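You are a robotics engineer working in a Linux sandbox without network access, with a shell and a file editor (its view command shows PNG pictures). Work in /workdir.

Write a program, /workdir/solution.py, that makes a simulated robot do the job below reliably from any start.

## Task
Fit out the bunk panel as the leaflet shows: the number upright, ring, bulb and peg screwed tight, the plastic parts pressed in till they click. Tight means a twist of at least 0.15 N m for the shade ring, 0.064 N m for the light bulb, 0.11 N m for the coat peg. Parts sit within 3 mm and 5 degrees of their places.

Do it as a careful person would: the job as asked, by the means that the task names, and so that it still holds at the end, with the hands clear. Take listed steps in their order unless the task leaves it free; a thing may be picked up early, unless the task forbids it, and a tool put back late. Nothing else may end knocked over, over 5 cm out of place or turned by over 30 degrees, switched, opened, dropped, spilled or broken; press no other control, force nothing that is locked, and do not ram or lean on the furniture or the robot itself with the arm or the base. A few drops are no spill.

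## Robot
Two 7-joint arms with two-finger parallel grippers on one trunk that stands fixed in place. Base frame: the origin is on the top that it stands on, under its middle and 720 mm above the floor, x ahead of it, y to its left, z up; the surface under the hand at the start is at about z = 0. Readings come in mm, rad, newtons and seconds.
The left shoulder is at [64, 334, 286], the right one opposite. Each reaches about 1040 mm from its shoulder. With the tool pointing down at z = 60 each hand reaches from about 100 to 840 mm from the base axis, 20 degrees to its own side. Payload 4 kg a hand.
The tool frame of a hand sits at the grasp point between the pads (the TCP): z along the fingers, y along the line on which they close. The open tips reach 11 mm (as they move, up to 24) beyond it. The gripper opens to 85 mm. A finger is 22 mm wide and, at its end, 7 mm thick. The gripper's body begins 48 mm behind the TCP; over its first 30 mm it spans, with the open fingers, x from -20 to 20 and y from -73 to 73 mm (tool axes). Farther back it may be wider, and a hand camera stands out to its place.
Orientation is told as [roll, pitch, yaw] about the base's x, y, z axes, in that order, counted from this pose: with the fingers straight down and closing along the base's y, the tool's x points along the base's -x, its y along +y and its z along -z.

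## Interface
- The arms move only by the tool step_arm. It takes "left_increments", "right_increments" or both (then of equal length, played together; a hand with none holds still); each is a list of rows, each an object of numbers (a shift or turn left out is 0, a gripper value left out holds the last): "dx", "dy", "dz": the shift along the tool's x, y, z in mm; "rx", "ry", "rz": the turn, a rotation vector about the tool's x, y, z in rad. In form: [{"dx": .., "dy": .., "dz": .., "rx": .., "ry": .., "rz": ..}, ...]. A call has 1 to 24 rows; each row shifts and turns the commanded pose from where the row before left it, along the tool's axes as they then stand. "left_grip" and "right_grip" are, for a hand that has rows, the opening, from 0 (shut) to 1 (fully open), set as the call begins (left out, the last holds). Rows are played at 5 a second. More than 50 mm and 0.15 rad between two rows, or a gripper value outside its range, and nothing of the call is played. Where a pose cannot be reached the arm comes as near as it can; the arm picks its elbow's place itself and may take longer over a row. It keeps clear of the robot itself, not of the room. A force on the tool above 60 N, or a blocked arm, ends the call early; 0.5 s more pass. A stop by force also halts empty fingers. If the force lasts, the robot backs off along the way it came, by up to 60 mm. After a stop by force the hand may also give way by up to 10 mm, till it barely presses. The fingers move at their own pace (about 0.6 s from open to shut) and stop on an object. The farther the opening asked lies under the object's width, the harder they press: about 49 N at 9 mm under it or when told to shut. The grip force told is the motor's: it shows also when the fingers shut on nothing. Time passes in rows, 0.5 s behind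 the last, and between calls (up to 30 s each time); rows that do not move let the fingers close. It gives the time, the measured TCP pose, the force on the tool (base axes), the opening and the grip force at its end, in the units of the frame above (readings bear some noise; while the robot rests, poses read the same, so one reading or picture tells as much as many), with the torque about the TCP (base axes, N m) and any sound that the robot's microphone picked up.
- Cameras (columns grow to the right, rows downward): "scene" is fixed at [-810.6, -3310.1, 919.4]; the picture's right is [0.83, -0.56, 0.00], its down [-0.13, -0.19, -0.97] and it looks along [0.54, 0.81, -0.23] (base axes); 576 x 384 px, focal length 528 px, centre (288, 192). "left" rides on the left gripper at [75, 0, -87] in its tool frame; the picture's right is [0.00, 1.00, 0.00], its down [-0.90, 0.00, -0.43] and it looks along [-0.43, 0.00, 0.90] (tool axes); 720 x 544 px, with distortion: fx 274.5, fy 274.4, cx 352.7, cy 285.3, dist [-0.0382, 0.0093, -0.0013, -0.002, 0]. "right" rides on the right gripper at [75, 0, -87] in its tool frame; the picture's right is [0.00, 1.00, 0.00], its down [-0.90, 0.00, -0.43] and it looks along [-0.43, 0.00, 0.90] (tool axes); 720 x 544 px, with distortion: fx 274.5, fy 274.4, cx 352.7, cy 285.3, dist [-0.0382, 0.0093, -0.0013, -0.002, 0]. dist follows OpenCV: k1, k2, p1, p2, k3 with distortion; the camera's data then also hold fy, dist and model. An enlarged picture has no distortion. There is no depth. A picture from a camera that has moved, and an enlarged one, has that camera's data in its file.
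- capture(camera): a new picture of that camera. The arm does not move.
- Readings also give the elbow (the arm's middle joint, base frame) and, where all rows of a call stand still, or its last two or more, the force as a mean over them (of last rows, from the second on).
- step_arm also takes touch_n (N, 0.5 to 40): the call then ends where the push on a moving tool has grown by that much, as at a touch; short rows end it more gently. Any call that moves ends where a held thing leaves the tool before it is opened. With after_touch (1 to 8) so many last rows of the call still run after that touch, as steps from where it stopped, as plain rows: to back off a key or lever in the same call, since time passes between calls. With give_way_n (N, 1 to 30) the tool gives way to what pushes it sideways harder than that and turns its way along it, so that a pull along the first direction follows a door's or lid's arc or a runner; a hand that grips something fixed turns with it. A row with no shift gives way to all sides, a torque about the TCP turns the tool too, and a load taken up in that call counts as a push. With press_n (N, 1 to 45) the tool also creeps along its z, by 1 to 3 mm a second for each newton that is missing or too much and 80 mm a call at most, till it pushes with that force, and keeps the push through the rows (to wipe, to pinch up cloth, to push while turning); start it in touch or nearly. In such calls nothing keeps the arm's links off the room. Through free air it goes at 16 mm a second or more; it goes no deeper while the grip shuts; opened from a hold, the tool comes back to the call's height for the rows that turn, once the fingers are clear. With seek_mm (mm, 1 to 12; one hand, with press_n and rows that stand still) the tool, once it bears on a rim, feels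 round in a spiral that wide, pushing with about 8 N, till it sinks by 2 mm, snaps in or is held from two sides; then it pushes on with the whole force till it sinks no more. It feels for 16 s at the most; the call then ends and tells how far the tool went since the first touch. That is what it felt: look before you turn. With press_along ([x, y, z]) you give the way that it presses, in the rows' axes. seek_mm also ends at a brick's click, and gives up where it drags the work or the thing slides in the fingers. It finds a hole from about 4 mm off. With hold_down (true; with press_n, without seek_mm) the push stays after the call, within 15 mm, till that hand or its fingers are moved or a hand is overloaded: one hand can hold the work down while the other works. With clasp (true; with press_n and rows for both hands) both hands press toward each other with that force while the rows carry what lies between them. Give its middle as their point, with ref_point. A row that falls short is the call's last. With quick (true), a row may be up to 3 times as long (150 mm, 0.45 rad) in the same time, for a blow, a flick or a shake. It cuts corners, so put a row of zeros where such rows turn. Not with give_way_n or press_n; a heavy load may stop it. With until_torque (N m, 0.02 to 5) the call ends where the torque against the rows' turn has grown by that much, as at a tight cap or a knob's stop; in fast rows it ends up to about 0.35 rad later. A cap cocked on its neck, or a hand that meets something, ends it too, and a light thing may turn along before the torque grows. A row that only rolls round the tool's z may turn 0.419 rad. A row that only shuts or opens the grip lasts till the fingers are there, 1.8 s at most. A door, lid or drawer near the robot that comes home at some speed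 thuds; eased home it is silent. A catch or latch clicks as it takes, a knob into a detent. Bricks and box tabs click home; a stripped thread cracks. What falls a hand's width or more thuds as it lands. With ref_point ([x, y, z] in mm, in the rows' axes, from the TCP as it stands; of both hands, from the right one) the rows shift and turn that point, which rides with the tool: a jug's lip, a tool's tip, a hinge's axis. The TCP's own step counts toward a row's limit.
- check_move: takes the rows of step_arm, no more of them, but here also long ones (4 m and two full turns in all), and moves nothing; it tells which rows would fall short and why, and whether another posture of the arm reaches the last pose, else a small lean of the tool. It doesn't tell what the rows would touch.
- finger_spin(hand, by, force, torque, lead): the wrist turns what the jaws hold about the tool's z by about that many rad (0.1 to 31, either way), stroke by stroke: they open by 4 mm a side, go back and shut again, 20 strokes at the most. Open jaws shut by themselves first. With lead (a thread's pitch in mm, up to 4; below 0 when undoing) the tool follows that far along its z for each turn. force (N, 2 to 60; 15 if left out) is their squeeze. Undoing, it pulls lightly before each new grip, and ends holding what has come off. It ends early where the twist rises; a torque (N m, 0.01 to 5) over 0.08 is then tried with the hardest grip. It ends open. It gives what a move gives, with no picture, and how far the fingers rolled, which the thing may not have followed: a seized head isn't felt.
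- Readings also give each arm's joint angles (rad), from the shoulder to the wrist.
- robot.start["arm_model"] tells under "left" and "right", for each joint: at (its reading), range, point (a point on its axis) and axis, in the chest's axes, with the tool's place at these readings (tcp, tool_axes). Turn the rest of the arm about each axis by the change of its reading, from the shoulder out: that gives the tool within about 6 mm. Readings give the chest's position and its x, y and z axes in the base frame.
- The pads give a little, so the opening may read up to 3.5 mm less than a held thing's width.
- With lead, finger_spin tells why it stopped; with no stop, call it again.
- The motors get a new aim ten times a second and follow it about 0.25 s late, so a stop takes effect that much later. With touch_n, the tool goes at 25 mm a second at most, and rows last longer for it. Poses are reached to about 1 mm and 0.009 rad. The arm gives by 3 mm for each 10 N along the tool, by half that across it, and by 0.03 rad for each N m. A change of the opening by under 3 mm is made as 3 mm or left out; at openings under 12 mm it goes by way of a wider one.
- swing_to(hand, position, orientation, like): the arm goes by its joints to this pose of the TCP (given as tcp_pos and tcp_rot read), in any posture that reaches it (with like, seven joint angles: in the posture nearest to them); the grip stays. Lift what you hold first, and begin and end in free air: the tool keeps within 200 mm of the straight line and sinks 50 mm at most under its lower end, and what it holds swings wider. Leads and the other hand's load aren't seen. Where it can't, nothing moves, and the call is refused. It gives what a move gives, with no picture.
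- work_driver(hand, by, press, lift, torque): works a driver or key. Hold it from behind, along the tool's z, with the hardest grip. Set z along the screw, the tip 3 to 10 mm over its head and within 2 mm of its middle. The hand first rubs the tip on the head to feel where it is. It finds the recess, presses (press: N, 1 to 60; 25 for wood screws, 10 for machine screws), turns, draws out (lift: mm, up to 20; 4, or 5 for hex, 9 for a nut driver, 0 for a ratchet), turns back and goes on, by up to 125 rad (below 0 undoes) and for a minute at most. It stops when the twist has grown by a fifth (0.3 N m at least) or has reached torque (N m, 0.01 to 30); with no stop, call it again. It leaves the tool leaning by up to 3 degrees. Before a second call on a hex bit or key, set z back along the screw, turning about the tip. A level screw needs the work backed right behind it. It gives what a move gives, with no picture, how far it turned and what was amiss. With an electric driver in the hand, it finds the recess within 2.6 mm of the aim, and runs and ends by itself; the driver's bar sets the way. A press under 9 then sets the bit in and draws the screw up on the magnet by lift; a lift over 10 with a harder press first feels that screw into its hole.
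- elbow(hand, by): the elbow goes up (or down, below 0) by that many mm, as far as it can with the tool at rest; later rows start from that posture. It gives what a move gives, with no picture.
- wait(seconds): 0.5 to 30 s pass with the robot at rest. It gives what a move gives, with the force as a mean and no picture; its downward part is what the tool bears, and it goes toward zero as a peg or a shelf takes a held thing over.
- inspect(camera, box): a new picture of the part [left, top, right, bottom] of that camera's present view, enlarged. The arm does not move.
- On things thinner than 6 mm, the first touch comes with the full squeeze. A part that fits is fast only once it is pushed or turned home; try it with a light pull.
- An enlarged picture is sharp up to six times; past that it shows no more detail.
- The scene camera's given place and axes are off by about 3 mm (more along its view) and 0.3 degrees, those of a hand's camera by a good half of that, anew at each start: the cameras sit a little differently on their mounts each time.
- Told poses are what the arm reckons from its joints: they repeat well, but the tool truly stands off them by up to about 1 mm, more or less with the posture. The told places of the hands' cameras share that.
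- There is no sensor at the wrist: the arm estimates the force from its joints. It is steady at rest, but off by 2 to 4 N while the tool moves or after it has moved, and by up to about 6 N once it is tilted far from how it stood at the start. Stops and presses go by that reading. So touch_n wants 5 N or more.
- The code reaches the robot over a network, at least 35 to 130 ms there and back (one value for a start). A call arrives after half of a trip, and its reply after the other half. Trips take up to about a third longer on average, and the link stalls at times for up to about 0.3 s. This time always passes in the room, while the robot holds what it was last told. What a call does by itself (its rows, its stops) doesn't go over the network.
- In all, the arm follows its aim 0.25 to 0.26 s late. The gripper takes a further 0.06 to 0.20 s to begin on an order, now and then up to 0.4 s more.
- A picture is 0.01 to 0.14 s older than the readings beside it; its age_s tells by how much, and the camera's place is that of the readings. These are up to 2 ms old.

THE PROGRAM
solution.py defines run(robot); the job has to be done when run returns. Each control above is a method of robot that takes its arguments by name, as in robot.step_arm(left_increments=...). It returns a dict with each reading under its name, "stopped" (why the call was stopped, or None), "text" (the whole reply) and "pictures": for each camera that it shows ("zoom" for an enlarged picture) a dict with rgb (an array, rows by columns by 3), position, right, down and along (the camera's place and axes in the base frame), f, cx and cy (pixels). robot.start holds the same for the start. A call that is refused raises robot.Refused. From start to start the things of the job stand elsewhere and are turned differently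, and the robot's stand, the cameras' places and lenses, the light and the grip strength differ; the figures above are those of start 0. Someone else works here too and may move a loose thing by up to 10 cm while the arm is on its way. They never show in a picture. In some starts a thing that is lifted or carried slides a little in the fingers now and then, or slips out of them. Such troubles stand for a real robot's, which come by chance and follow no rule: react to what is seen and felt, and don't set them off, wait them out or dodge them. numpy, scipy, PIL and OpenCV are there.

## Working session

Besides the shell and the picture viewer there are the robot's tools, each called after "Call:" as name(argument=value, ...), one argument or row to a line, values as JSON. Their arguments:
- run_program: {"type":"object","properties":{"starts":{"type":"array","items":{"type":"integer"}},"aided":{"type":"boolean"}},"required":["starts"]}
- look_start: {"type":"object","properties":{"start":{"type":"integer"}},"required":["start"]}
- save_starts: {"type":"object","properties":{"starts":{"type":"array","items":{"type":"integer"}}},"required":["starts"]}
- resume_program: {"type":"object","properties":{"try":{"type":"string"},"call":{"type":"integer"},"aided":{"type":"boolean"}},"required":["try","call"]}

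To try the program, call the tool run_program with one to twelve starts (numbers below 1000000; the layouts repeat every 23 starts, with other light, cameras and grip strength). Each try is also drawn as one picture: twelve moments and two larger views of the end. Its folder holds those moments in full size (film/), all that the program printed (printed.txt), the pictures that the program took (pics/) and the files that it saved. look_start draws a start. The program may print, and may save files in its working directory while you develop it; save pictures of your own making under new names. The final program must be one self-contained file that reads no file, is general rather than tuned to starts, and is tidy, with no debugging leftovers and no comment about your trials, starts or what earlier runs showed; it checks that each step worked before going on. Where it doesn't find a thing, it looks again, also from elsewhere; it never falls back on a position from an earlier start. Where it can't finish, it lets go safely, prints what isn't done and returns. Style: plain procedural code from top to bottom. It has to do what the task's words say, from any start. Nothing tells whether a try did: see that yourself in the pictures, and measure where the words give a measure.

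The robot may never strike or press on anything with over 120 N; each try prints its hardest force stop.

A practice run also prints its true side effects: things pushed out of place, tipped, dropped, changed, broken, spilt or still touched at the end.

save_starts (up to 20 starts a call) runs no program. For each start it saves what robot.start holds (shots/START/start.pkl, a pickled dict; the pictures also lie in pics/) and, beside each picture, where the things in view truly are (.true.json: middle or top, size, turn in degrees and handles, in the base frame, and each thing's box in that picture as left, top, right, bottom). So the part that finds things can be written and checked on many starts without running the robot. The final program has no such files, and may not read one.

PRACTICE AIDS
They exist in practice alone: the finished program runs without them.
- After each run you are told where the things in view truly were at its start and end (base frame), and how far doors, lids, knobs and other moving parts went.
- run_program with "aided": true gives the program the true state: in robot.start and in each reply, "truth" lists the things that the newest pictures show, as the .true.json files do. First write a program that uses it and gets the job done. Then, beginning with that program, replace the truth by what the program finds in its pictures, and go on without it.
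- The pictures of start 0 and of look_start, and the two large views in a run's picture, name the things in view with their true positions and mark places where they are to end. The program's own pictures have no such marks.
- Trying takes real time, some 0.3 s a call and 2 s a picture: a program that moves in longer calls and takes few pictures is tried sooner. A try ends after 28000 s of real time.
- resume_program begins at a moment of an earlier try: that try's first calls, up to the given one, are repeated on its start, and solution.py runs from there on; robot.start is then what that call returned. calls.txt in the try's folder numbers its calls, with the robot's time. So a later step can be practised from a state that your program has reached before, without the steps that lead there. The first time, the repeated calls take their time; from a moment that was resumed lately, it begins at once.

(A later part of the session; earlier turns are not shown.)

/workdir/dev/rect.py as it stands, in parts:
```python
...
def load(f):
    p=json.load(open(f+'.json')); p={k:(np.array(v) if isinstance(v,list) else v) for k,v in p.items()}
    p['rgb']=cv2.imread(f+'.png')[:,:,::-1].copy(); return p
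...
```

```bash
cd /workdir; cat src/a_head.py src/b_shapes.py
```

```text
"""Fit out the bunk panel as the leaflet shows.

Lengths are in mm and angles in rad. A pose is a 4 x 4 matrix in the base frame.
Each part is modelled by convex solids and is found by matching that model to pictures from the
hand cameras. A part is stood upright where needed, taken from above and measured in the fingers
before it is pressed or screwed home.
"""
from types import SimpleNamespace

import cv2
import numpy as np
from scipy.optimize import least_squares
from scipy.spatial import ConvexHull
from scipy.spatial.transform import Rotation

X, Y, Z = np.eye(3)
HANDS = ("left", "right")


# ---------------------------------------------------------------- poses

def shift(x=0.0, y=0.0, z=0.0):
    pose = np.eye(4)
    pose[:3, 3] = x, y, z
    return pose


def turn(axis, angle=1.0):
    pose = np.eye(4)
    pose[:3, :3] = Rotation.from_rotvec(np.asarray(axis, float) * angle).as_matrix()
    return pose


def inverse(pose):
    return np.linalg.inv(pose)


def apply(pose, points):
    return np.asarray(points, float) @ pose[:3, :3].T + pose[:3, 3]


def unit(vector):
    return vector / np.maximum(np.linalg.norm(vector, axis=-1, keepdims=True), 1e-9)


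def rotation_between(a, b):
    """The rotation vector, in the axes of a, that turns pose a into pose b."""
    return Rotation.from_matrix(a[:3, :3].T @ b[:3, :3]).as_rotvec()


def distance(a, b):
    return float(np.linalg.norm(a[:3, 3] - b[:3, 3]))


def wrap(angle):
    return (angle + np.pi) % (2 * np.pi) - np.pi


def nudge(step):
    """A pose from a shift and a rotation vector."""
    return shift(*step[:3]) @ turn(step[3:])


DOWN = turn(Y, np.pi)


# ---------------------------------------------------------------- shapes

def box(length, width, low, high, x=0.0, y=0.0):
    return np.array([[x + i * length / 2, y + j * width / 2, z]
                     for i in (-1, 1) for j in (-1, 1) for z in (low, high)])


def plug(length, width, high):
    """A box with a lead-in chamfer at its foot."""
    return np.vstack([box(length, width, 1.5, high), box(length - 3, width - 3, 0, 1.5)])


def circle(radius, z, x=0.0, y=0.0, corners=32):
    angles = np.arange(corners) * 2 * np.pi / corners
    return np.column_stack([x + radius * np.cos(angles), y + radius * np.sin(angles), np.full(corners, z)])


def lathe(*profile):
    return np.vstack([circle(radius, z) for radius, z in profile])


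def rectangle(length, width, z, x=0.0, y=0.0):
    return box(length, width, z, z, x, y)[[0, 4, 6, 2]]


def plate(outline, thickness, across):
    """An upright plate from its outline; it is thin along the axis numbered `across`."""
    return np.vstack([np.insert(np.array(outline, float), across, side * thickness / 2, axis=1) for side in (-1, 1)])


def solid(points):
    hull = ConvexHull(points)
    return SimpleNamespace(points=hull.points[hull.vertices], planes=np.unique(hull.equations.round(5), axis=0))


def creases(points):
    """The edges of a convex solid: both ends and the normals of both faces."""
    hull = ConvexHull(points)
    normals = hull.equations[:, :3]
    for i, neighbours in enumerate(hull.neighbors):
        for corner, j in enumerate(neighbours):
            if i < j and normals[i] @ normals[j] < 0.9999:
                yield *hull.points[np.delete(hull.simplices[i], corner)], normals[i], normals[j]


def shape(colour, solids, marks=(), holes=(), spacing=1.5):
    """A model from convex solids, with outlines of marks and holes on its upper faces."""
    edges = [edge for points in solids for edge in creases(points)]
    for line in (*marks, *holes):
        edges += [(a, b, Z, Z) for a, b in zip(line, np.roll(line, 1, axis=0))]
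    samples = []
    for a, b, first, second in edges:
        count = max(1, int(np.linalg.norm(b - a) / spacing) - 1)
        samples += [(a + (b - a) * t, unit(b - a), first, second) for t in np.arange(1, count + 1) / (count + 1)]
    corners = np.vstack(solids)
    middle = (corners.min(axis=0) + corners.max(axis=0)) / 2
    return SimpleNamespace(colour=colour, solids=[solid(points) for points in solids], holes=list(holes),
                           edges=np.array(samples), corners=corners, middle=middle,
                           radius=np.linalg.norm(corners - middle, axis=1).max())


PANEL_TOP = 26.0
LAMP_AT, TILE_AT, FRAME_AT, STUD_AT = (-98.0, 46.0), (-28.0, 50.0), (72.0, 48.0), (0.0, -78.0)
SLOT_X, SLOT_Y, BAY_PITCH = 85.0, -54.0, 29.0
MODULES = ("orange module", "blue module", "black module")
BRACKETS = ("left bracket", "right bracket")

MODULE_BODY = np.vstack([box(24, 29, 0, 30), box(21, 32, 0, 30)])
GLOBE = [(22.5 * np.cos(a), 53.5 + 22.5 * np.sin(a)) for a in np.radians(np.arange(-30, 89, 13))]
SEVEN = np.array([[-9.4, 12.4, 23], [9.5, 12.4, 23], [9.5, 8.1, 23], [0.5, -12.6, 23], [-5.6, -12.6, 23],
                  [3.2, 7.4, 23], [-9.4, 7.4, 23]])
BRACKET = shape("brown", [
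    plug(9, 40, 15),
    plate([(-30, 15), (13, 15), (13, 71), (3, 71), (-30, 27)], 9, 0),
    plate([(13, 15), (23, 15), (23, 43), (13, 43)], 9, 0),
    plate([(23, 15), (34, 15), (34, 71), (23, 71)], 9, 0)])

SHAPES = {
    "panel": shape("pine", [box(300, 200, 0, PANEL_TOP)], spacing=3.0, holes=[
        rectangle(29.7, 29.7, PANEL_TOP, *LAMP_AT), rectangle(29.7, 29.7, PANEL_TOP, *TILE_AT),
        rectangle(93.4, 43.7, PANEL_TOP, *FRAME_AT), rectangle(10.5, 41.2, PANEL_TOP, -SLOT_X, SLOT_Y),
        rectangle(10.5, 41.2, PANEL_TOP, SLOT_X, SLOT_Y)]),
    "leaflet": shape("paper", [plate([(-96, 0), (96, 0), (0, 265)], 420, 0)], spacing=8.0),
    "block": shape("tan", [box(244, 144, 0, 18)], spacing=4.0),
    "stand": shape("pine", [box(48, 48, 0, 22)], holes=[rectangle(15.4, 15.4, 22)]),
    "holder": shape("black", [plug(29, 29, 14), lathe((24, 14), (24, 21), (23, 22)),
                              lathe((13, 22), (13, 46.8), (11.8, 48))], marks=[circle(9, 48)]),
    "shade": shape("green", [lathe((27.3, 0), (28.8, 13))]),
    "ring": shape("white", [lathe((18.2, 0), (18.2, 22))], holes=[circle(13.3, 22)]),
    "bulb": shape("white", [lathe((4, 0), (6.5, 2), (6.5, 17)), lathe((8.2, 17), *GLOBE)], spacing=3.0),
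    "frame": shape("grey", [plug(93, 43, 14), box(108, 54, 14, 17)], spacing=2.0,
                   holes=[rectangle(24.7, 32.7, 17, i * BAY_PITCH) for i in (-1, 0, 1)]),
    **{name: shape(name.split()[0], [MODULE_BODY]) for name in MODULES},
    "cover": shape("white", [box(114, 58, 0, 12)], holes=[rectangle(83.5, 33.5, 12)], spacing=2.0),
    "peg": shape("brown", [lathe((11, 0), (11, 14), (9, 22)), lathe((9, 22), (15, 26), (15, 37), (12, 40))]),
    "tile": shape("red", [plug(29, 29, 12), box(36, 36, 12, 23)], marks=[SEVEN]),
    **{name: BRACKET for name in BRACKETS},
    "ledge": shape("teal", [
        plate([(-115, 28), (115, 28), (115, 58), (105, 68), (-105, 68), (-115, 58)], 9, 1),
        box(160, 9, 0, 28), box(25, 9, 0, 28, -102.5), box(25, 9, 0, 28, 102.5)], spacing=3.0),
}

FIXTURES = shape(None, [lathe((52, 0), (52, 50)), box(170, 70, 50, 110, -50), box(60, 60, 110, 850, -100),
                        *[lathe((48, 0), (48, 350)) + [60, side * 330, 0] for side in (-1, 1)]], spacing=100.0)


def tip_reach(gap):
    """How far the finger tips stand out beyond the TCP at this opening."""
    return 11 + 57.15 * (np.sqrt(1 - ((gap / 2 - 5.3) / 57.15) ** 2) - 0.759)


def gripper_solids(gap):
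    """The pads, fingers, links and palm in the tool's frame."""
    tip, half = tip_reach(gap), gap / 2
    right = [box(22, 7.5, tip - 38, tip, 0, half + 3.5), box(15, 8, tip - 45, tip - 6, 0, half + 11),
             np.vstack([box(40, 38, tip - 48, tip - 40, 0, half + 15), box(40, 66, -76, -75, 0, 38)])]
    return [solid(points * [1, side, 1]) for points in right for side in (-1, 1)] + [solid(box(44, 64, -76, -47))]
```

```bash
cd /workdir; cat src/c_vision.py src/d_kin.py
```

```text
# ---------------------------------------------------------------- pictures

def project(picture, points):
    local = (points - picture.pose[:3, 3]) @ picture.pose[:3, :3]
    return picture.f * local[..., :2] / np.maximum(local[..., 2:], 5.0) + picture.centre


def on_level(picture, pixel, height):
    """Where the ray through a pixel meets the level at this height."""
    ray = picture.pose[:3, :3] @ np.r_[(np.asarray(pixel) - picture.centre) / picture.f, 1.0]
    return picture.pose[:3, 3] + ray * (height - picture.pose[2, 3]) / min(ray[2], -0.05)


def camera_pose(data):
    pose = np.eye(4)
    pose[:3] = np.column_stack([data["right"], data["down"], data["along"], data["position"]])
    return pose


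def take_picture(job, hand, points=None, margin=0.0):
    """An undistorted picture from a hand: its whole view, or enlarged round these points."""
    lens = job.robot.start["pictures"][hand]
    size = np.array(lens["rgb"].shape[1::-1], float)
    low, high = np.zeros(2), size
    if points is not None:
        view = SimpleNamespace(pose=tool_pose(job, hand) @ job.mount[hand], f=lens["f"],
                               centre=np.array([lens["cx"], lens["cy"]]))
        pixels = np.clip(project(view, np.vstack([points + s * margin * a for a in (X, Y) for s in (-1, 1)])), 0, size)
        half = size / 2 * np.clip(np.max(np.ptp(pixels, axis=0) / size) * 1.1, 0.18, 1)
        middle = np.clip((pixels.min(axis=0) + pixels.max(axis=0)) / 2, half, size - half)
        low, high = middle - half, middle + half
    data = job.robot.inspect(camera=hand, box=[int(v) for v in (*low, *high)])["pictures"]["zoom"]
    told = camera_pose(data)
    return SimpleNamespace(rgb=np.asarray(data["rgb"], np.float32), f=data["f"], told=told,
                           centre=np.array([data["cx"], data["cy"]]) - 0.5, pose=told @ job.camera_error[hand],
                           tool=told @ inverse(job.mount[hand]), gripper=gripper_solids(finger_gap(job, hand)))


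def paint(mask, pixels, value):
    corners = cv2.convexHull(np.clip(pixels * 8, -1e6, 1e6).round().astype(np.int32))
    cv2.fillConvexPoly(mask, corners, value, shift=3)


def paint_solids(mask, picture, solids, pose, value):
    for body in solids:
        points = apply(pose, body.points)
        ahead = (points - picture.pose[:3, 3]) @ picture.pose[:3, 2] > 5
        if ahead.sum() > 2:
            paint(mask, project(picture, points[ahead]), value)


# ---------------------------------------------------------------- measuring by edges

def hidden(eye, points, solids, pose, swell):
    """Which points these solids, grown by `swell` mm, hide from the eye."""
    eye, points = apply(inverse(pose), eye), apply(inverse(pose), points)
    result = np.zeros(len(points), bool)
    for body in solids:
        height = body.planes[:, :3] @ eye + body.planes[:, 3] - swell
        rate = (points - eye) @ body.planes[:, :3].T
        crossing = -height / np.where(np.abs(rate) < 1e-9, 1e-9, rate)
        enters = np.where(rate < 0, crossing, 0).max(axis=1)
        leaves = np.where(rate >= 0, crossing, 1).min(axis=1)
        result |= enters < np.minimum(leaves, 1)
    return result


def visible_edges(model, pose, picture, others):
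    """Points on the model's edges that the picture shows, the edges' normals there, and weights."""
    points, along, first, second = model.edges.transpose(1, 0, 2)
    eye = picture.pose[:3, 3]
    sight = unit(apply(inverse(pose), eye) - points)
    facing_first, facing_second = np.sum(sight * first, axis=1), np.sum(sight * second, axis=1)
    bend = np.sum(first * second, axis=1)
    outline, drawn = facing_first * facing_second < 0, bend > 0.99995
    inner = ((bend < 0.85) | drawn) & (facing_first > 0.1) & (facing_second > 0.1)
    chosen = np.flatnonzero(outline | inner)
    places = apply(pose, points[chosen])
    pixels = project(picture, places)
    keep = np.all((pixels > 6) & (pixels < np.array(picture.rgb.shape[1::-1]) - 6), axis=1)
    chosen, places = chosen[keep], places[keep]
    beside = apply(pose, points[chosen] + 0.3 * unit(first[chosen] + second[chosen]))
    keep = ~hidden(eye, beside, model.solids, pose, 0.0) & ~hidden(eye, places, picture.gripper, picture.tool, 0.8)
    for other, other_pose in others:
        keep &= ~hidden(eye, beside, other.solids, other_pose, 0.1)
    chosen, places = chosen[keep], places[keep]
    tangent = unit(project(picture, apply(pose, points[chosen] + along[chosen])) - project(picture, places))
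    return points[chosen], tangent[:, ::-1] * [1, -1], np.where(outline | drawn, 1.0, 0.5)[chosen]


def edge_strength(picture, pixels, normals, offsets):
    """The change of colour across each edge point, at these offsets along its normal."""
    def colours(across):
        total = 0
        for along in (-3, -1.5, 0, 1.5, 3):
            at = (pixels + along * normals[:, ::-1] * [1, -1])[:, None] + across[:, None] * normals[:, None]
            total += cv2.remap(picture.rgb, at.astype(np.float32), None, cv2.INTER_LINEAR,
                               borderMode=cv2.BORDER_REPLICATE)
        return total / 5
    return np.linalg.norm(colours(offsets + 1.0) - colours(offsets - 1.0), axis=2)


def match_edges(model, pose, picture, others, reach):
    """Pair the model's visible edge points with the picture's edges within `reach` mm."""
    points, normals, weights = visible_edges(model, pose, picture, others)
    if len(points) < 5:
        return None
    places = apply(pose, points)
    pixels = project(picture, places)
    scale = picture.f / np.median((places - picture.pose[:3, 3]) @ picture.pose[:3, 2])
    span = max(reach * scale, 2.0)
    offsets = np.linspace(-span, span, 41)
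    strength = edge_strength(picture, pixels, normals, offsets)
    before, here, after = strength[:, :-2], strength[:, 1:-1], strength[:, 2:]
    worth = ((here >= before) & (here > after)) * here / (here + 25) * np.exp(-2 * (offsets[1:-1] / span) ** 2)
    best = np.arange(len(points)), worth.argmax(axis=1)
    fine = (after[best] - before[best]) / np.maximum(4 * here[best] - 2 * before[best] - 2 * after[best], 1e-6)
    found = offsets[1:-1][best[1]] + np.clip(fine, -0.5, 0.5) * (offsets[1] - offsets[0])
    clear = (worth[best] > 0) * here[best] ** 2 / (here[best] ** 2 + 10 ** 2)
    return SimpleNamespace(picture=picture, points=points, normals=normals, weights=weights, clear=clear, scale=scale,
                           span=span, strength=strength, level=np.sum(pixels * normals, axis=1), found=found)


def edge_shift(match, pose):
    """How many pixels each matched point moves along its normal when the model takes this pose."""
    return np.sum(project(match.picture, apply(pose, match.points)) * match.normals, axis=1) - match.level


def measure(model, pose, pictures, spread, others=(), axes=np.eye(4), reach=4.0):
    """Fit a model's edges to pictures.

    `spread` tells how far the given pose may be off, in shift and turn about these axes.
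    Gives the pose and the share of the model's edges that the pictures bear out.
    """
    frame = axes.copy()
    frame[:3, 3] = apply(pose, model.middle)

    def posed(step):
        return frame @ nudge(step * spread) @ inverse(frame) @ pose

    def linearised(step, within):
        matches = [m for m in (match_edges(model, posed(step), p, others, within) for p in pictures) if m]
        probes = [posed(step + 0.01 * e) for e in np.eye(6)]
        return matches, [np.column_stack([edge_shift(m, probe) for probe in probes]) / 0.01 for m in matches]

    step = np.zeros(6)
    matches, slopes = linearised(step, reach)
    random = np.random.default_rng(0)
    for width in (0.8, 0.4, 0.2, 0.1):
        trials = step + width * random.normal(size=(500, 6)) * np.linspace(0, 1, 500)[:, None] ** 0.3
        score = -0.003 * np.sum(trials ** 2, axis=1)
        for m, slope in zip(matches, slopes):
            soft = cv2.GaussianBlur(m.strength / (m.strength + 25), (0, 1), 0.3 + 2.5 * width)
            index = np.clip(np.rint(20 + 20 * trials @ slope.T / m.span), 0, 40).astype(int)
            score += soft[np.arange(len(soft)), index] @ m.weights / sum(k.weights.sum() for k in matches)
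        step = trials[score.argmax()]
    agreement = 0.0
    for within in (reach / 2.5, 1.0, 0.8):
        matches, slopes = linearised(step, within)
        if not matches:
            return pose, 0.0
        slope = np.vstack([s / m.scale for m, s in zip(matches, slopes)])
        wanted = np.concatenate([m.found / m.scale for m in matches])
        trust = np.concatenate([m.weights * m.clear for m in matches])
        noise = np.concatenate([np.full(len(m.found), max(0.3, 0.8 / m.scale, within / 3)) for m in matches])
        change = np.zeros(6)
        for _ in range(6):
            closeness = 1 / (1 + ((wanted - slope @ change) / noise) ** 2)
            weight = trust * closeness ** 2 / noise ** 2
            change = np.linalg.solve(slope.T * weight @ slope + np.eye(6), slope.T @ (weight * wanted) - step)
        step = step + change
        agreement = float(trust @ closeness / sum(m.weights.sum() for m in matches))
    return posed(step), agreement


# ---------------------------------------------------------------- the arms

UPPER_ARM, FOREARM, HAND_LENGTH = 420.8, 314.3, 309.5
JOINT_LOW = np.array([-2.9, -2.1, -2.9, 0.35, -2.8, -1.9, -2.75])
JOINT_HIGH = np.array([2.9, 2.1, 2.9, 2.48, 2.8, 1.9, 2.75])


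def joint_signs(job, hand):
    """The arms mirror each other; these signs make every joint turn the same way."""
    s = np.sign(job.arms[hand]["axis"][0][2])
    return np.array([s, 1, -s, 1, -s, 1, -s])


def shoulder(job, hand):
    return np.array([*job.arms[hand]["point"][0][:2], 0.0]) + job.chest


def forward(job, hand, joints):
    """The elbow's place and the tool's pose at these joint angles."""
    a = joints * joint_signs(job, hand)
    elbow = shift(*shoulder(job, hand)) @ turn(Z, a[0]) @ turn(Y, a[1]) @ shift(z=UPPER_ARM)
    wrist = elbow @ turn(Z, a[2]) @ turn(Y, a[3]) @ shift(z=FOREARM)
    return elbow[:3, 3], wrist @ turn(Z, a[4]) @ turn(Y, a[5]) @ turn(Z, a[6] + np.pi) @ shift(z=HAND_LENGTH)


def posture(job, hand, tool):
    """Joint angles, elbow up, that reach the tool pose well within the joints' ranges, or None."""
    x, y, z = apply(tool, [0, 0, -HAND_LENGTH]) - shoulder(job, hand)
    reach = np.hypot(x, y)
    cosine = (reach ** 2 + z ** 2 - UPPER_ARM ** 2 - FOREARM ** 2) / (2 * UPPER_ARM * FOREARM)
    if abs(cosine) > 1 or reach < 150:
        return None
    heading, bend = np.arctan2(y, x), np.arccos(cosine)
    lean = np.arctan2(reach, z) - np.arctan2(FOREARM * np.sin(bend), UPPER_ARM + FOREARM * cosine)
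    rest = turn(Y, -lean - bend) @ turn(Z, -heading) @ tool
    nearest = np.arctan(rest[1, 2] * rest[0, 2] / (rest[0, 2] ** 2 + 1e-9))
    for twist in (nearest, wrap(nearest + np.pi)):
        local = turn(Z, -twist) @ rest
        pitch = np.arctan2(local[0, 2], local[2, 2])
        roll = wrap(np.arctan2(local[1, 0], local[1, 1]) + np.pi)
        joints = np.array([heading, lean, 0, bend, twist, pitch, roll]) * joint_signs(job, hand)
        if np.all((joints > JOINT_LOW) & (joints < JOINT_HIGH)):
            return joints
    return None


def call(job, control, **arguments):
    """Work one of the robot's controls and keep its readings."""
    reply = getattr(job.robot, control)(**arguments)
    job.readings.update(reply)
    return reply


def tool_pose(job, hand):
    pose = shift(*job.readings[hand + "_tcp_pos"])
    pose[:3, :3] = Rotation.from_euler("xyz", job.readings[hand + "_tcp_rot"]).as_matrix()
    return pose @ DOWN


def joints_now(job, hand):
    return np.array(job.readings[hand + "_joint angles"])


def finger_gap(job, hand):
    return job.readings[hand + "_finger_gap"]


def rows_between(start, goal, pace):
    """Rows for a straight move, each at most `pace` mm long."""
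    way, rotation = goal[:3, 3] - start[:3, 3], rotation_between(start, goal)
    count = int(max(1, np.ceil(np.linalg.norm(way) / pace), np.ceil(np.linalg.norm(rotation) / 0.12)))
    rows = []
    for i in range(count):
        axes = (start @ turn(rotation, i / count))[:3, :3]
        values = np.r_[axes.T @ way, rotation] / count
        rows.append(dict(zip(("dx", "dy", "dz", "rx", "ry", "rz"), values.tolist())))
    return rows


def play(job, hand, rows, opening=None, **options):
    """Play rows on one hand, with the fingers set to `opening` mm. Gives the last reply."""
    if opening is not None:
        options[hand + "_grip"] = float(np.clip(opening / 85, 0, 1))
    for i in range(0, len(rows), 24):
        reply = call(job, "step_arm", **{hand + "_increments": rows[i:i + 24]}, **options)
        if reply["stopped"]:
            break
    return reply


def move(job, hand, goal, pace=35.0, **options):
    return play(job, hand, rows_between(tool_pose(job, hand), goal, pace), **options)


def swing(job, hand, goal):
    angles = Rotation.from_matrix((goal @ DOWN)[:3, :3]).as_euler("xyz")
    return call(job, "swing_to", hand=hand, position=goal[:3, 3].tolist(), orientation=angles.tolist(),
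                like=posture(job, hand, goal).tolist())
```

```bash
cd /workdir; cat dev/tv.py dev/e5.py dev/rect.py dev/mont.py; head -60 summ.txt
```

```text
"""offline helpers"""
import sys,json,glob,pickle,os,time
src=''.join(open(f).read() for f in sorted(glob.glob('/workdir/src/*.py')))
exec(src)
MOUNT=np.eye(4); MOUNT[:3]=np.column_stack([[0,1,0],[-0.9026,0,-0.4305],[-0.4305,0,0.9026],[74.8,0,-87.6]])
def loadpic(f,gap=85.2,err=np.eye(4)):
    f=f[:-4] if f.endswith('.png') else f
    d=json.load(open(f+'.json')); rgb=cv2.imread(f+'.png')[:,:,::-1].astype(np.float32)
    if 'dist' in d:
        K=np.array([[d['f'],0,d['cx']-.5],[0,d['fy'],d['cy']-.5],[0,0,1]]); rgb=cv2.undistort(rgb,K,np.array(d['dist']))
    told=camera_pose(d)
    return SimpleNamespace(rgb=rgb,f=d['f'],told=told,centre=np.array([d['cx'],d['cy']])-.5,pose=told@err,tool=told@inverse(MOUNT),gripper=gripper_solids(gap))
def overlay(pic,items,s=1,grip=False,others=()):
    im=cv2.resize(pic.rgb[:,:,::-1].astype(np.uint8),None,fx=s,fy=s,interpolation=cv2.INTER_CUBIC)
    for m,T in items:
        P,n,w=visible_edges(m,T,pic,others)
        for p,ww in zip(project(pic,apply(T,P)),w):
            cv2.circle(im,tuple((((p+.5)*s-.5)*8).round().astype(int).tolist()),6,(255,0,255) if ww==1 else (0,255,255),-1,cv2.LINE_AA,3)
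    if grip:
        for b in pic.gripper:
            cv2.polylines(im,[cv2.convexHull((project(pic,apply(pic.tool,b.points))*s).astype(np.int32))],True,(0,255,0),1)
    return im
def grid(ims,cols,out='/workdir/v/a.png',w=None):
    if w: ims=[cv2.resize(i,(w,int(w*i.shape[0]/i.shape[1])),interpolation=cv2.INTER_AREA) for i in ims]
    H=max(i.shape[0] for i in ims);W=max(i.shape[1] for i in ims)
    ims=[np.pad(i,((0,H-i.shape[0]),(0,W-i.shape[1]),(0,0))) for i in ims]
    while len(ims)%cols: ims.append(ims[0]*0)
    cv2.imwrite(out,np.vstack([np.hstack(ims[i:i+cols]) for i in range(0,len(ims),cols)]))
def P(x,y,yaw,z=0): return shift(x,y,z)@turn(Z,np.radians(yaw))
def fmt(T):
    e=Rotation.from_matrix(T[:3,:3]).as_euler('xyz',degrees=True); return '(%.1f %.1f %.1f | %.1f %.1f %.1f)'%(*T[:3,3],*e)
TRUE={}
for s in range(23):
    TRUE[s]={}
    for c in ['scene','left','right']:
        for t in json.load(open(f'/workdir/shots/{s}/pics/000_{c}.true.json'))['things']: TRUE[s][t['name']]=t
NAMES={'panel':'bunk panel','leaflet':'leaflet','block':'slotted block','stand':'bulb stand','holder':'lamp holder','shade':'lamp shade','ring':'shade ring','bulb':'light bulb','frame':'module frame','orange module':'touch switch module','blue module':'wide port module','black module':'slim port module','cover':'cover plate','peg':'coat peg','tile':'bed number tile','ledge':'phone ledge'}
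def run(robot):
    job=SimpleNamespace(robot=robot,readings=dict(robot.start),arms=robot.start['arm_model'],chest=np.array(robot.start['chest position']))
    for h in HANDS:
        T=tool_pose(job,h); T[2,3]=340; move(job,h,T)
    def view(x,y,s): return shift(x,y,330)@turn(Z,-s*np.pi/2)@DOWN
    order=sorted(HANDS,key=lambda h:-abs(tool_pose(job,h)[1,3]))
    for h in order:
        s=1 if h=='left' else -1
        swing(job,h,view(300,s*565,s))
    for h in HANDS:
        s=1 if h=='left' else -1
        for y in (45,305,565):
            t=job.readings['time']
            r=swing(job,h,view(300,s*y,s))
            z=robot.inspect(camera=h,box=[0,0,720,544])['pictures']['zoom']
import cv2,numpy as np,json,sys
sys.path.insert(0,'/workdir/dev')
from base import project
def load(f):
    p=json.load(open(f+'.json')); p={k:(np.array(v) if isinstance(v,list) else v) for k,v in p.items()}
    p['rgb']=cv2.imread(f+'.png')[:,:,::-1].copy(); return p
def rect(pic,O,U,V,ur,vr,s,grid=10):
    O,U,V=map(np.array,(O,U,V))
    u=np.arange(ur[0],ur[1],1/s);v=np.arange(vr[1],vr[0],-1/s)
    uu,vv=np.meshgrid(u,v)
    P=O+uu.reshape(-1,1)*U+vv.reshape(-1,1)*V
    m=project(pic,P).reshape(*uu.shape,2).astype(np.float32)
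    im=cv2.remap(pic['rgb'][:,:,::-1].copy(),m[...,0]-.5,m[...,1]-.5,cv2.INTER_CUBIC)
    if grid:
        o=im.copy()
        for g in np.arange(np.ceil(ur[0]/grid)*grid,ur[1],grid):
            x=int(round((g-ur[0])*s)); cv2.line(o,(x,0),(x,im.shape[0]),(255,0,255),1); cv2.putText(im,'%d'%g,(x-8,10),0,0.35,(0,0,255),1);cv2.putText(o,'%d'%g,(x-8,10),0,0.35,(0,0,255),1)
        for g in np.arange(np.ceil(vr[0]/grid)*grid,vr[1],grid):
            y=int(round((vr[1]-g)*s)); cv2.line(o,(0,y),(im.shape[1],y),(255,0,255),1); cv2.putText(im,'%d'%g,(0,y+3),0,0.35,(0,0,255),1);cv2.putText(o,'%d'%g,(0,y+3),0,0.35,(0,0,255),1)
        im=cv2.addWeighted(im,.65,o,.35,0)
    return im
def ax(d):
    a=np.radians(d); return np.array([np.cos(a),np.sin(a),0]),np.array([-np.sin(a),np.cos(a),0])
def back(pic,uv,z):
    uv=np.atleast_2d(np.array(uv,float))
    d=((uv[:,0]-pic['cx'])/pic['f'])[:,None]*pic['right']+((uv[:,1]-pic['cy'])/pic['f'])[:,None]*pic['down']+pic['along']
    return pic['position']+d*((z-pic['position'][2])/d[:,2])[:,None]
import cv2,numpy as np,sys,os
def mont(files,out,cols=3,w=560,flip=False):
    ims=[]
    for f in files:
        im=cv2.imread(f)
        if im is None: continue
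        if flip: im=im[::-1,::-1].copy()
        s=min(w/im.shape[1],w*0.76/im.shape[0])
        im=cv2.resize(im,None,fx=s,fy=s,interpolation=cv2.INTER_AREA if s<1 else cv2.INTER_CUBIC)
        c=np.zeros((int(w*0.76)+1,w+1,3),np.uint8); c[:im.shape[0],:im.shape[1]]=im
        cv2.putText(c,os.path.basename(f)[:-4],(4,16),0,0.55,(255,0,255),2)
        ims.append(c)
    while len(ims)%cols: ims.append(ims[0]*0)
    cv2.imwrite(out,np.vstack([np.hstack(ims[i:i+cols]) for i in range(0,len(ims),cols)]))
if __name__=='__main__':
    mont(sys.argv[5:],sys.argv[1],int(sys.argv[2]),int(sys.argv[3]),sys.argv[4]=='1')
bed number tile
   0 [301.0, -415.0, 12.0] [36.0, 36.0, 23.0] -104.0 0 [0.0, 23.0] 
   1 [322.0, -297.0, 12.0] [36.0, 36.0, 23.0] 59.0 0 [0.0, 23.0] 
   3 [323.0, -195.0, 12.0] [36.0, 36.0, 23.0] 21.0 0 [0.0, 23.0] 
   4 [298.0, -188.0, 12.0] [36.0, 36.0, 23.0] 177.0 0 [0.0, 23.0] 
   5 [343.0, -306.0, 12.0] [36.0, 36.0, 23.0] -65.0 0 [0.0, 23.0] 
   6 [59.0, -167.0, 12.0] [36.0, 36.0, 23.0] -92.0 0 [0.0, 23.0] 
   7 [265.0, -193.0, 12.0] [36.0, 36.0, 23.0] -75.0 0 [0.0, 23.0] 
   8 [347.0, -193.0, 12.0] [36.0, 36.0, 23.0] -131.0 0 [0.0, 23.0] 
   9 [391.0, -232.0, 12.0] [36.0, 36.0, 23.0] -7.0 0 [0.0, 23.0] 
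   10 [125.0, -593.0, 12.0] [36.0, 36.0, 23.0] 19.0 0 [0.0, 23.0] 
   11 [507.0, -37.0, 12.0] [36.0, 36.0, 23.0] 109.0 0 [0.0, 23.0] 
   12 [327.0, -570.0, 12.0] [36.0, 36.0, 23.0] 48.0 0 [0.0, 23.0] 
   13 [212.0, -677.0, 12.0] [36.0, 36.0, 23.0] 176.0 0 [0.0, 23.0] 
   14 [379.0, -517.0, 12.0] [36.0, 36.0, 23.0] -122.0 0 [0.0, 23.0] 
   15 [479.0, -332.0, 12.0] [36.0, 36.0, 23.0] 52.0 0 [0.0, 23.0] 
   16 [459.0, -223.0, 12.0] [36.0, 36.0, 23.0] -31.0 0 [0.0, 23.0] 
   17 [322.0, -308.0, 12.0] [36.0, 36.0, 23.0] 149.0 0 [0.0, 23.0] 
   18 [340.0, -299.0, 12.0] [36.0, 36.0, 23.0] -123.0 0 [0.0, 23.0] 
   19 [286.0, -120.0, 12.0] [36.0, 36.0, 23.0] -129.0 0 [0.0, 23.0] 
   20 [232.0, -490.0, 12.0] [36.0, 36.0, 23.0] -172.0 0 [0.0, 23.0] 
   21 [383.0, -269.0, 12.0] [36.0, 36.0, 23.0] -163.0 0 [0.0, 23.0] 
   22 [496.0, -255.0, 12.0] [36.0, 36.0, 23.0] 126.0 0 [0.0, 23.0] 
bulb stand
   0 [375.0, -407.0, 11.0] [48.0, 48.0, 22.0] -90.0 0 [0.0, 22.0] 
   2 [375.0, -107.0, 11.0] [48.0, 48.0, 22.0] -90.0 0 [0.0, 22.0] 
   3 [375.0, -7.0, 11.0] [48.0, 48.0, 22.0] -90.0 0 [0.0, 22.0] 
   5 [375.0, -7.0, 11.0] [48.0, 48.0, 22.0] -90.0 0 [0.0, 22.0] 
   6 [375.0, -307.0, 11.0] [48.0, 48.0, 22.0] -90.0 0 [0.0, 22.0] 
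   7 [375.0, -7.0, 11.0] [48.0, 48.0, 22.0] -90.0 0 [0.0, 22.0] 
   8 [375.0, -107.0, 11.0] [48.0, 48.0, 22.0] -90.0 0 [0.0, 22.0] 
   9 [375.0, -7.0, 11.0] [48.0, 48.0, 22.0] -90.0 0 [0.0, 22.0] 
   11 [375.0, -7.0, 11.0] [48.0, 48.0, 22.0] -90.0 0 [0.0, 22.0] 
   13 [394.0, -412.0, 11.0] [48.0, 48.0, 22.0] -104.0 0 [0.0, 22.0] 
   14 [375.0, -207.0, 11.0] [48.0, 48.0, 22.0] -90.0 0 [0.0, 22.0] 
   15 [375.0, -307.0, 11.0] [48.0, 48.0, 22.0] -90.0 0 [0.0, 22.0] 
   17 [375.0, -107.0, 11.0] [48.0, 48.0, 22.0] -90.0 0 [0.0, 22.0] 
   18 [255.0, -13.0, 11.0] [48.0, 48.0, 22.0] -110.0 0 [0.0, 22.0] 
   19 [381.0, -115.0, 11.0] [48.0, 48.0, 22.0] -76.0 0 [0.0, 22.0] 
   20 [375.0, -207.0, 11.0] [48.0, 48.0, 22.0] -90.0 0 [0.0, 22.0] 
   21 [375.0, -107.0, 11.0] [48.0, 48.0, 22.0] -90.0 0 [0.0, 22.0] 
   22 [348.0, -113.0, 11.0] [48.0, 48.0, 22.0] -55.0 0 [0.0, 22.0] 
bunk panel
   0 [343.0, -208.0, 18.0] [300.0, 200.0, 36.0] -92.0 0 [0.0, 36.0] 
   1 [300.0, 202.0, 18.0] [300.0, 200.0, 36.0] 96.0 0 [0.0, 36.0] 
   2 [241.0, 107.0, 18.0] [300.0, 200.0, 36.0] -21.0 0 [0.0, 36.0] 
   3 [295.0, 200.0, 18.0] [300.0, 200.0, 36.0] -90.0 0 [0.0, 36.0] 
   4 [273.0, 123.0, 18.0] [300.0, 200.0, 36.0] -2.0 0 [0.0, 36.0] 
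   5 [340.0, 214.0, 18.0] [300.0, 200.0, 36.0] -91.0 0 [0.0, 36.0] 
   6 [295.0, -100.0, 18.0] [300.0, 200.0, 36.0] -90.0 0 [0.0, 36.0] 
   7 [301.0, 207.0, 18.0] [300.0, 200.0, 36.0] -92.0 0 [0.0, 36.0] 
   8 [295.0, 100.0, 18.0] [300.0, 200.0, 36.0] -90.0 0 [0.0, 36.0] 
   9 [307.0, 199.0, 18.0] [300.0, 200.0, 36.0] -87.0 0 [0.0, 36.0] 
   10 [299.0, -185.0, 18.0] [300.0, 200.0, 36.0] -91.0 0 [0.0, 36.0] 
   11 [295.0, 200.0, 18.0] [300.0, 200.0, 36.0] -90.0 0 [0.0, 36.0] 
   12 [345.0, -95.0, 18.0] [300.0, 200.0, 36.0] -92.0 0 [0.0, 36.0] 
   13 [317.0, -202.0, 18.0] [300.0, 200.0, 36.0] -91.0 0 [0.0, 36.0] 
   14 [289.0, 0.0, 18.0] [300.0, 200.0, 36.0] -89.0 0 [0.0, 36.0] 
   15 [311.0, -87.0, 18.0] [300.0, 200.0, 36.0] -92.0 0 [0.0, 36.0] 
   16 [271.0, 62.0, 18.0] [300.0, 200.0, 36.0] -90.0 0 [0.0, 36.0] 
```

```bash
cd /workdir; ls runs/004_start0 runs/005_start0 runs/006_start7 runs/008_start25 runs/008_start25/pics; python3 - <<'E'
import json
for c in ['left','right','scene']:
    d=json.load(open(f'shots/0/pics/000_{c}.true.json'))
    print(c,d.keys())
    for t in d['things'][:30]: print(json.dumps(t)[:330])
    break
E
```

```text
runs/004_start0:
block_s.json
block_s.png
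block_t.json
block_t.png
blue_t.json
blue_t.png
bulb_t.json
bulb_t.png
calls.txt
cover_s.json
cover_s.png
cover_t.json
cover_t.png
film
film.png
frame_s.json
frame_s.png
frame_t.json
frame_t.png
holder_t.json
holder_t.png
orange_t.json
orange_t.png
panel_t.json
panel_t.png
peg_s2.json
peg_s2.png
peg_s3.json
peg_s3.png
peg_t.json
peg_t.png
pics
printed.txt
ring_s.json
ring_s.png
ring_t.json
ring_t.png
shade_t.json
shade_t.png
solution.py
stand_t.json
stand_t.png
tile_s.json
tile_s.png
tile_t.json
tile_t.png

runs/005_start0:
bracket_0.json
bracket_0.png
bracket_0_tcp.json
bracket_own.json
bracket_own.png
calls.txt
cover_0.json
cover_0.png
cover_0_tcp.json
cover_1.json
cover_1.png
cover_1_tcp.json
cover_own.json
cover_own.png
film
film.png
frame_0.json
frame_0.png
frame_0_tcp.json
frame_1.json
frame_1.png
frame_1_tcp.json
frame_2.json
frame_2.png
frame_2_tcp.json
frame_own.json
frame_own.png
holder_0.json
holder_0.png
holder_0_tcp.json
holder_1.json
holder_1.png
holder_1_tcp.json
holder_own.json
holder_own.png
ledge_0.json
ledge_0.png
ledge_0_tcp.json
ledge_own.json
ledge_own.png
peg_0.json
peg_0.png
peg_0_tcp.json
peg_1.json
peg_1.png
peg_1_tcp.json
peg_own.json
peg_own.png
pics
printed.txt
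ring_0.json
ring_0.png
ring_0_tcp.json
ring_1.json
ring_1.png
ring_1_tcp.json
ring_own.json
ring_own.png
shade_0.json
shade_0.png
shade_0_tcp.json
shade_1.json
shade_1.png
shade_1_tcp.json
shade_own.json
shade_own.png
solution.py
tile_0.json
tile_0.png
tile_0_tcp.json
tile_1.json
tile_1.png
tile_1_tcp.json
tile_own.json
tile_own.png

runs/006_start7:
br_0.json
br_0.png
br_0_tcp.json
br_1.json
br_1.png
br_1_tcp.json
br_own.json
br_own.png
br_t.json
br_t.png
calls.txt
film
film.png
hand_0.json
hand_0.png
hand_1.json
hand_1.png
hand_2.json
hand_2.png
hand_2_tcp.json
hand_3.json
hand_3.png
hand_3_tcp.json
pics
printed.txt
solution.py

runs/008_start25:
calls.txt
film
film.png
pics
printed.txt
solution.py

runs/008_start25/pics:
000_left.json
000_left.png
000_right.json
000_right.png
000_scene.json
000_scene.png
009_zoom.json
009_zoom.png
011_zoom.json
011_zoom.png
014_zoom.json
014_zoom.png
017_zoom.json
017_zoom.png
019_zoom.json
019_zoom.png
022_zoom.json
022_zoom.png
left dict_keys(['time_s', 'things'])
{"name": "bunk panel", "centre": [343.0, -208.0, 18.0], "size": [300.0, 200.0, 36.0], "yaw": -92.0, "tilt": 0, "foot_top_z": [0.0, 36.0], "box": [12, 83, 323, 279]}
{"name": "lamp shade", "centre": [547.0, -604.0, 7.0], "size": [57.0, 57.0, 13.0], "yaw": 98.0, "tilt": 0, "foot_top_z": [0.0, 13.0], "box": [-26, 317, 1, 352]}
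{"name": "shelf bracket", "centre": [131.0, 159.0, 40.0], "size": [9.0, 64.0, 71.0], "yaw": -71.0, "tilt": 0, "foot_top_z": [4.0, 75.0]}
{"name": "shelf bracket", "centre": [157.0, 83.0, 40.0], "size": [9.0, 64.0, 71.0], "yaw": -71.0, "tilt": 0, "foot_top_z": [4.0, 75.0], "box": [467, -1, 498, 20]}
{"name": "phone ledge", "centre": [239.0, 122.0, 38.0], "size": [230.0, 9.0, 68.0], "yaw": -71.0, "tilt": 0, "foot_top_z": [4.0, 72.0], "box": [383, 7, 666, 137]}
{"name": "lamp holder", "centre": [499.0, -502.0, 24.0], "size": [48.0, 48.0, 48.0], "yaw": -171.0, "tilt": 0, "foot_top_z": [0.0, 48.0], "box": [-22, 295, 41, 330]}
{"name": "shade ring", "centre": [298.0, 297.0, 11.0], "size": [35.0, 37.0, 22.0], "yaw": -37.0, "tilt": 0, "foot_top_z": [0.0, 22.0], "box": [607, 133, 660, 173]}
{"name": "light bulb", "centre": [55.0, -154.0, 18.0], "size": [45.0, 45.0, 76.0], "yaw": -164.0, "tilt": 71, "foot_top_z": [-20.0, 56.0]}
{"name": "module frame", "centre": [295.0, -553.0, 9.0], "size": [108.0, 54.0, 17.0], "yaw": -3.0, "tilt": 0, "foot_top_z": [0.0, 17.0]}
{"name": "touch switch module", "centre": [329.0, -698.0, 12.0], "size": [24.0, 32.0, 30.0], "yaw": -82.0, "tilt": 90, "foot_top_z": [0.0, 24.0]}
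{"name": "wide port module", "centre": [406.0, -665.0, 12.0], "size": [24.0, 32.0, 30.0], "yaw": -70.0, "tilt": 90, "foot_top_z": [0.0, 24.0]}
{"name": "slim port module", "centre": [159.0, -398.0, 12.0], "size": [24.0, 32.0, 30.0], "yaw": -115.0, "tilt": 90, "foot_top_z": [0.0, 24.0]}
{"name": "cover plate", "centre": [130.0, -550.0, 6.0], "size": [114.0, 58.0, 12.0], "yaw": 103.0, "tilt": 0, "foot_top_z": [0.0, 12.0]}
{"name": "bed number tile", "centre": [301.0, -415.0, 12.0], "size": [36.0, 36.0, 23.0], "yaw": -104.0, "tilt": 0, "foot_top_z": [0.0, 23.0], "box": [-27, 134, 28, 178]}
{"name": "coat peg", "centre": [447.0, 141.0, 14.0], "size": [30.0, 30.0, 40.0], "yaw": -174.0, "tilt": 80, "foot_top_z": [-5.0, 32.0], "box": [462, 259, 487, 293]}
{"name": "bulb stand", "centre": [375.0, -407.0, 11.0], "size": [48.0, 48.0, 22.0], "yaw": -90.0, "tilt": 0, "foot_top_z": [0.0, 22.0], "box": [3, 201, 76, 244]}
```

View /workdir/start0/pics/000_left.png

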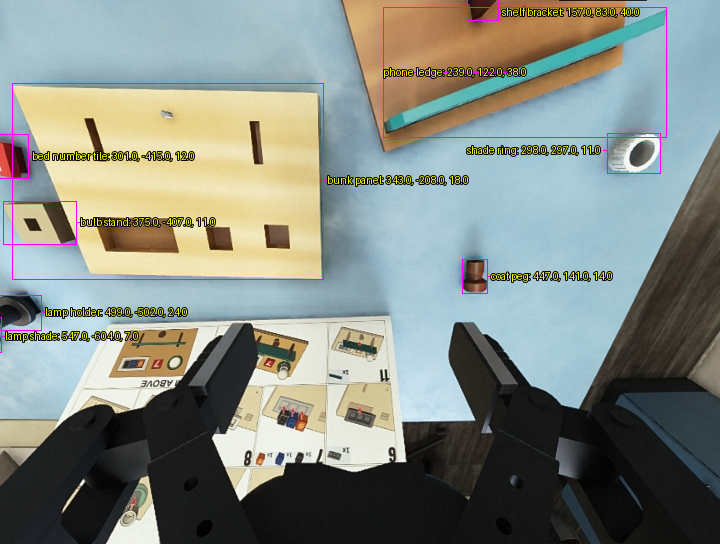

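View /workdir/start0/pics/000_right.png

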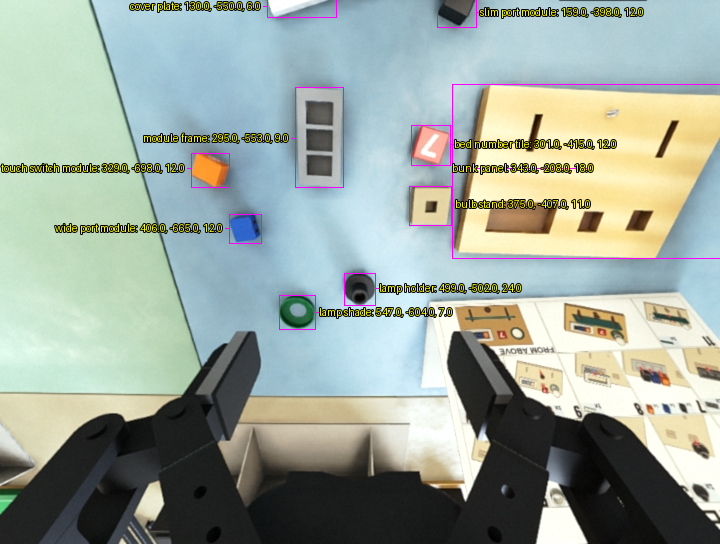

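```bash
cd /workdir; ls runs/003_start0 runs/003_start0/pics v; cat dev/e1.py
```

```text
runs/003_start0:
calls.txt
film
film.png
leaf0.json
leaf0.png
leaf1.json
leaf1.png
leaf2.json
leaf2.png
leaf3.json
leaf3.png
leaf4.json
leaf4.png
leaf5.json
leaf5.png
pics
printed.txt
solution.py

runs/003_start0/pics:
000_left.json
000_left.png
000_right.json
000_right.png
000_scene.json
000_scene.png
005_left.json
005_left.png
006_zoom.json
006_zoom.png
007_zoom.json
007_zoom.png
008_zoom.json
008_zoom.png
009_zoom.json
009_zoom.png
010_zoom.json
010_zoom.png

v:
a.png
b.png
m0.png
m1.png
sc.png
def run(robot):
    init(robot)
    print(robot.start.get('truth'))
    r=move('left',[300,-21,330],rpy2R([0,0,0]))
    print(r['text']); print(r.keys(), r['pictures'].keys())
    r=move('right',[340,-420,330],rpy2R([0,0,0]))
    r=swing('left',[380,-150,300],rpy2R([0,-1.0,0]))
    print(r['text'])
    r=robot.capture(camera='left'); print(r['text']); print(r.keys())
    savepic(r['pictures']['left'],'leaf0')
    for i,b in enumerate([[120,0,600,363],[200,40,360,160],[360,40,520,160],[200,150,360,270],[360,150,520,270]]):
        r=robot.inspect(camera='left',box=b); print(r['text'])
        print({k:(v if k!='rgb' else v.shape) for k,v in r['pictures']['zoom'].items()})
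        savepic(r['pictures']['zoom'],'leaf%d'%(i+1))
```

```bash
cd /workdir; python3 dev/mont.py v/a.png 2 800 1 runs/003_start0/leaf{2,3,4,5}.png
```

```text
(no output)
```

View /workdir/v/a.png

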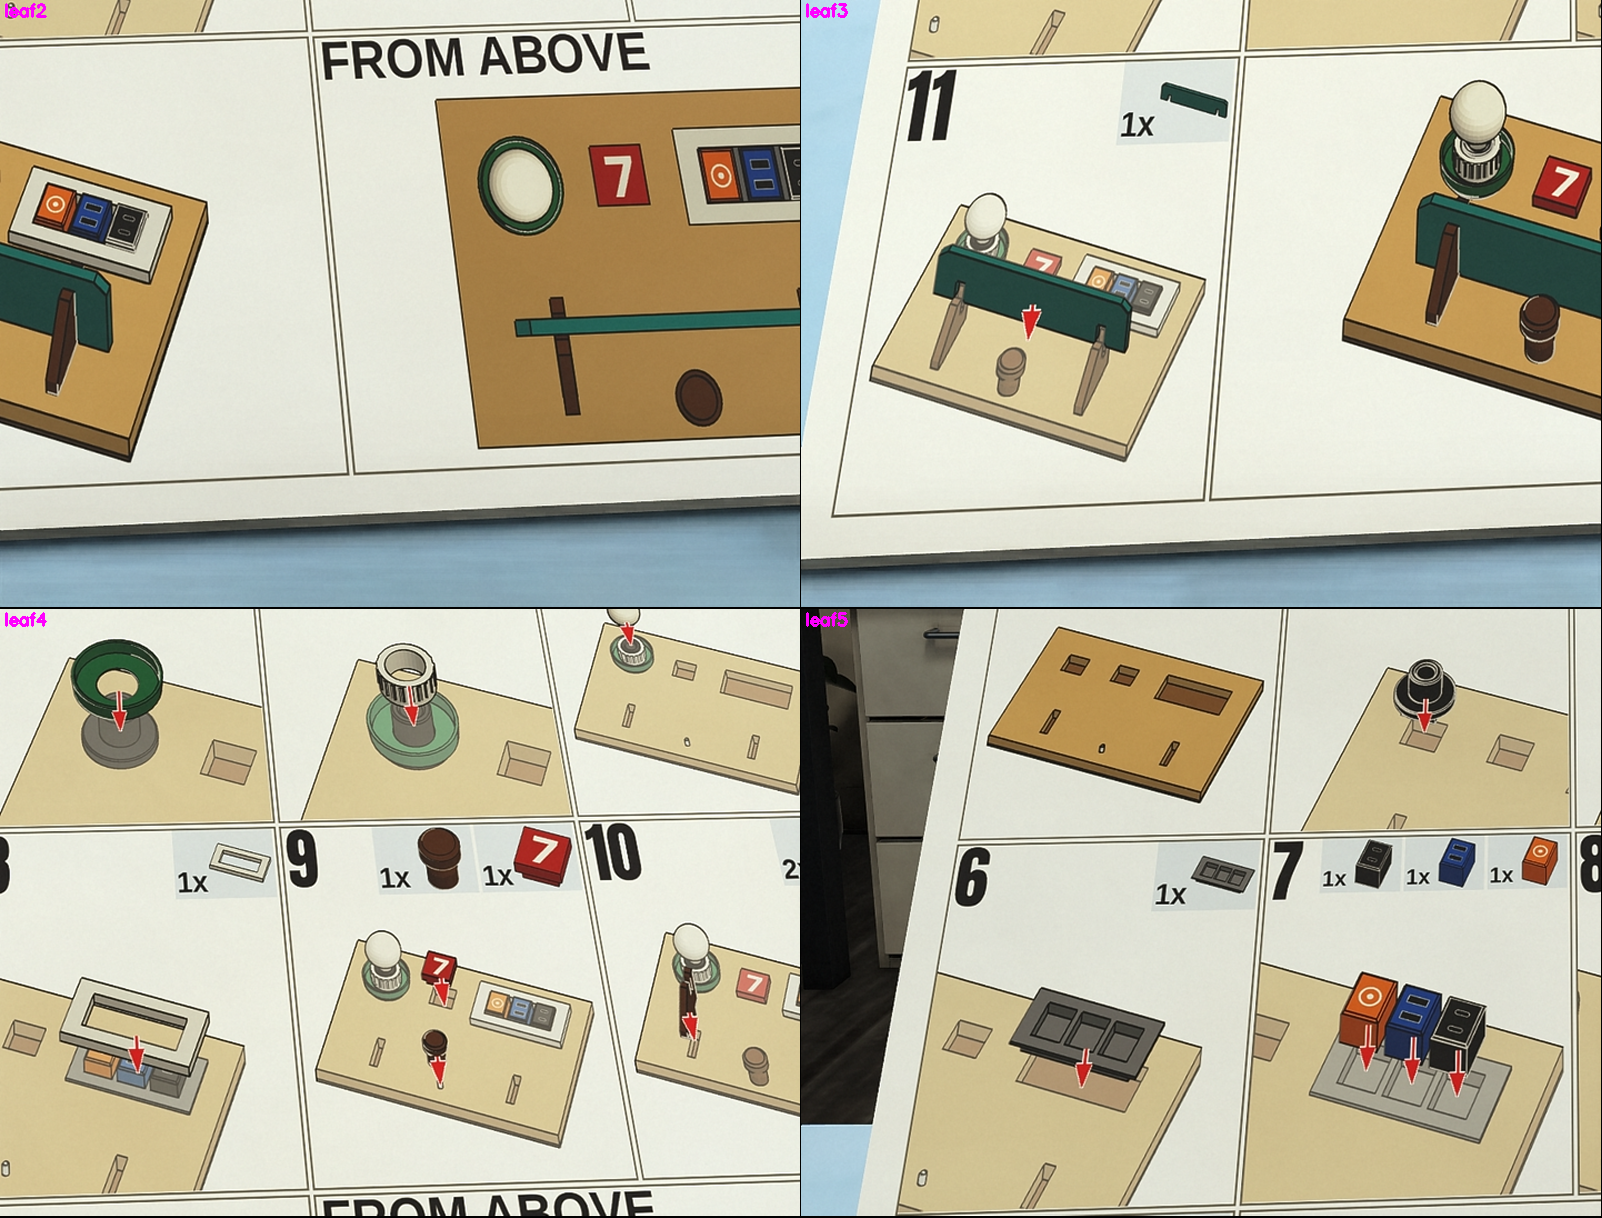

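```bash
cd /workdir; python3 dev/mont.py v/a.png 3 600 0 runs/008_start25/pics/*zoom.png runs/008_start41/pics/*zoom.png
```

```text
(no output)
```

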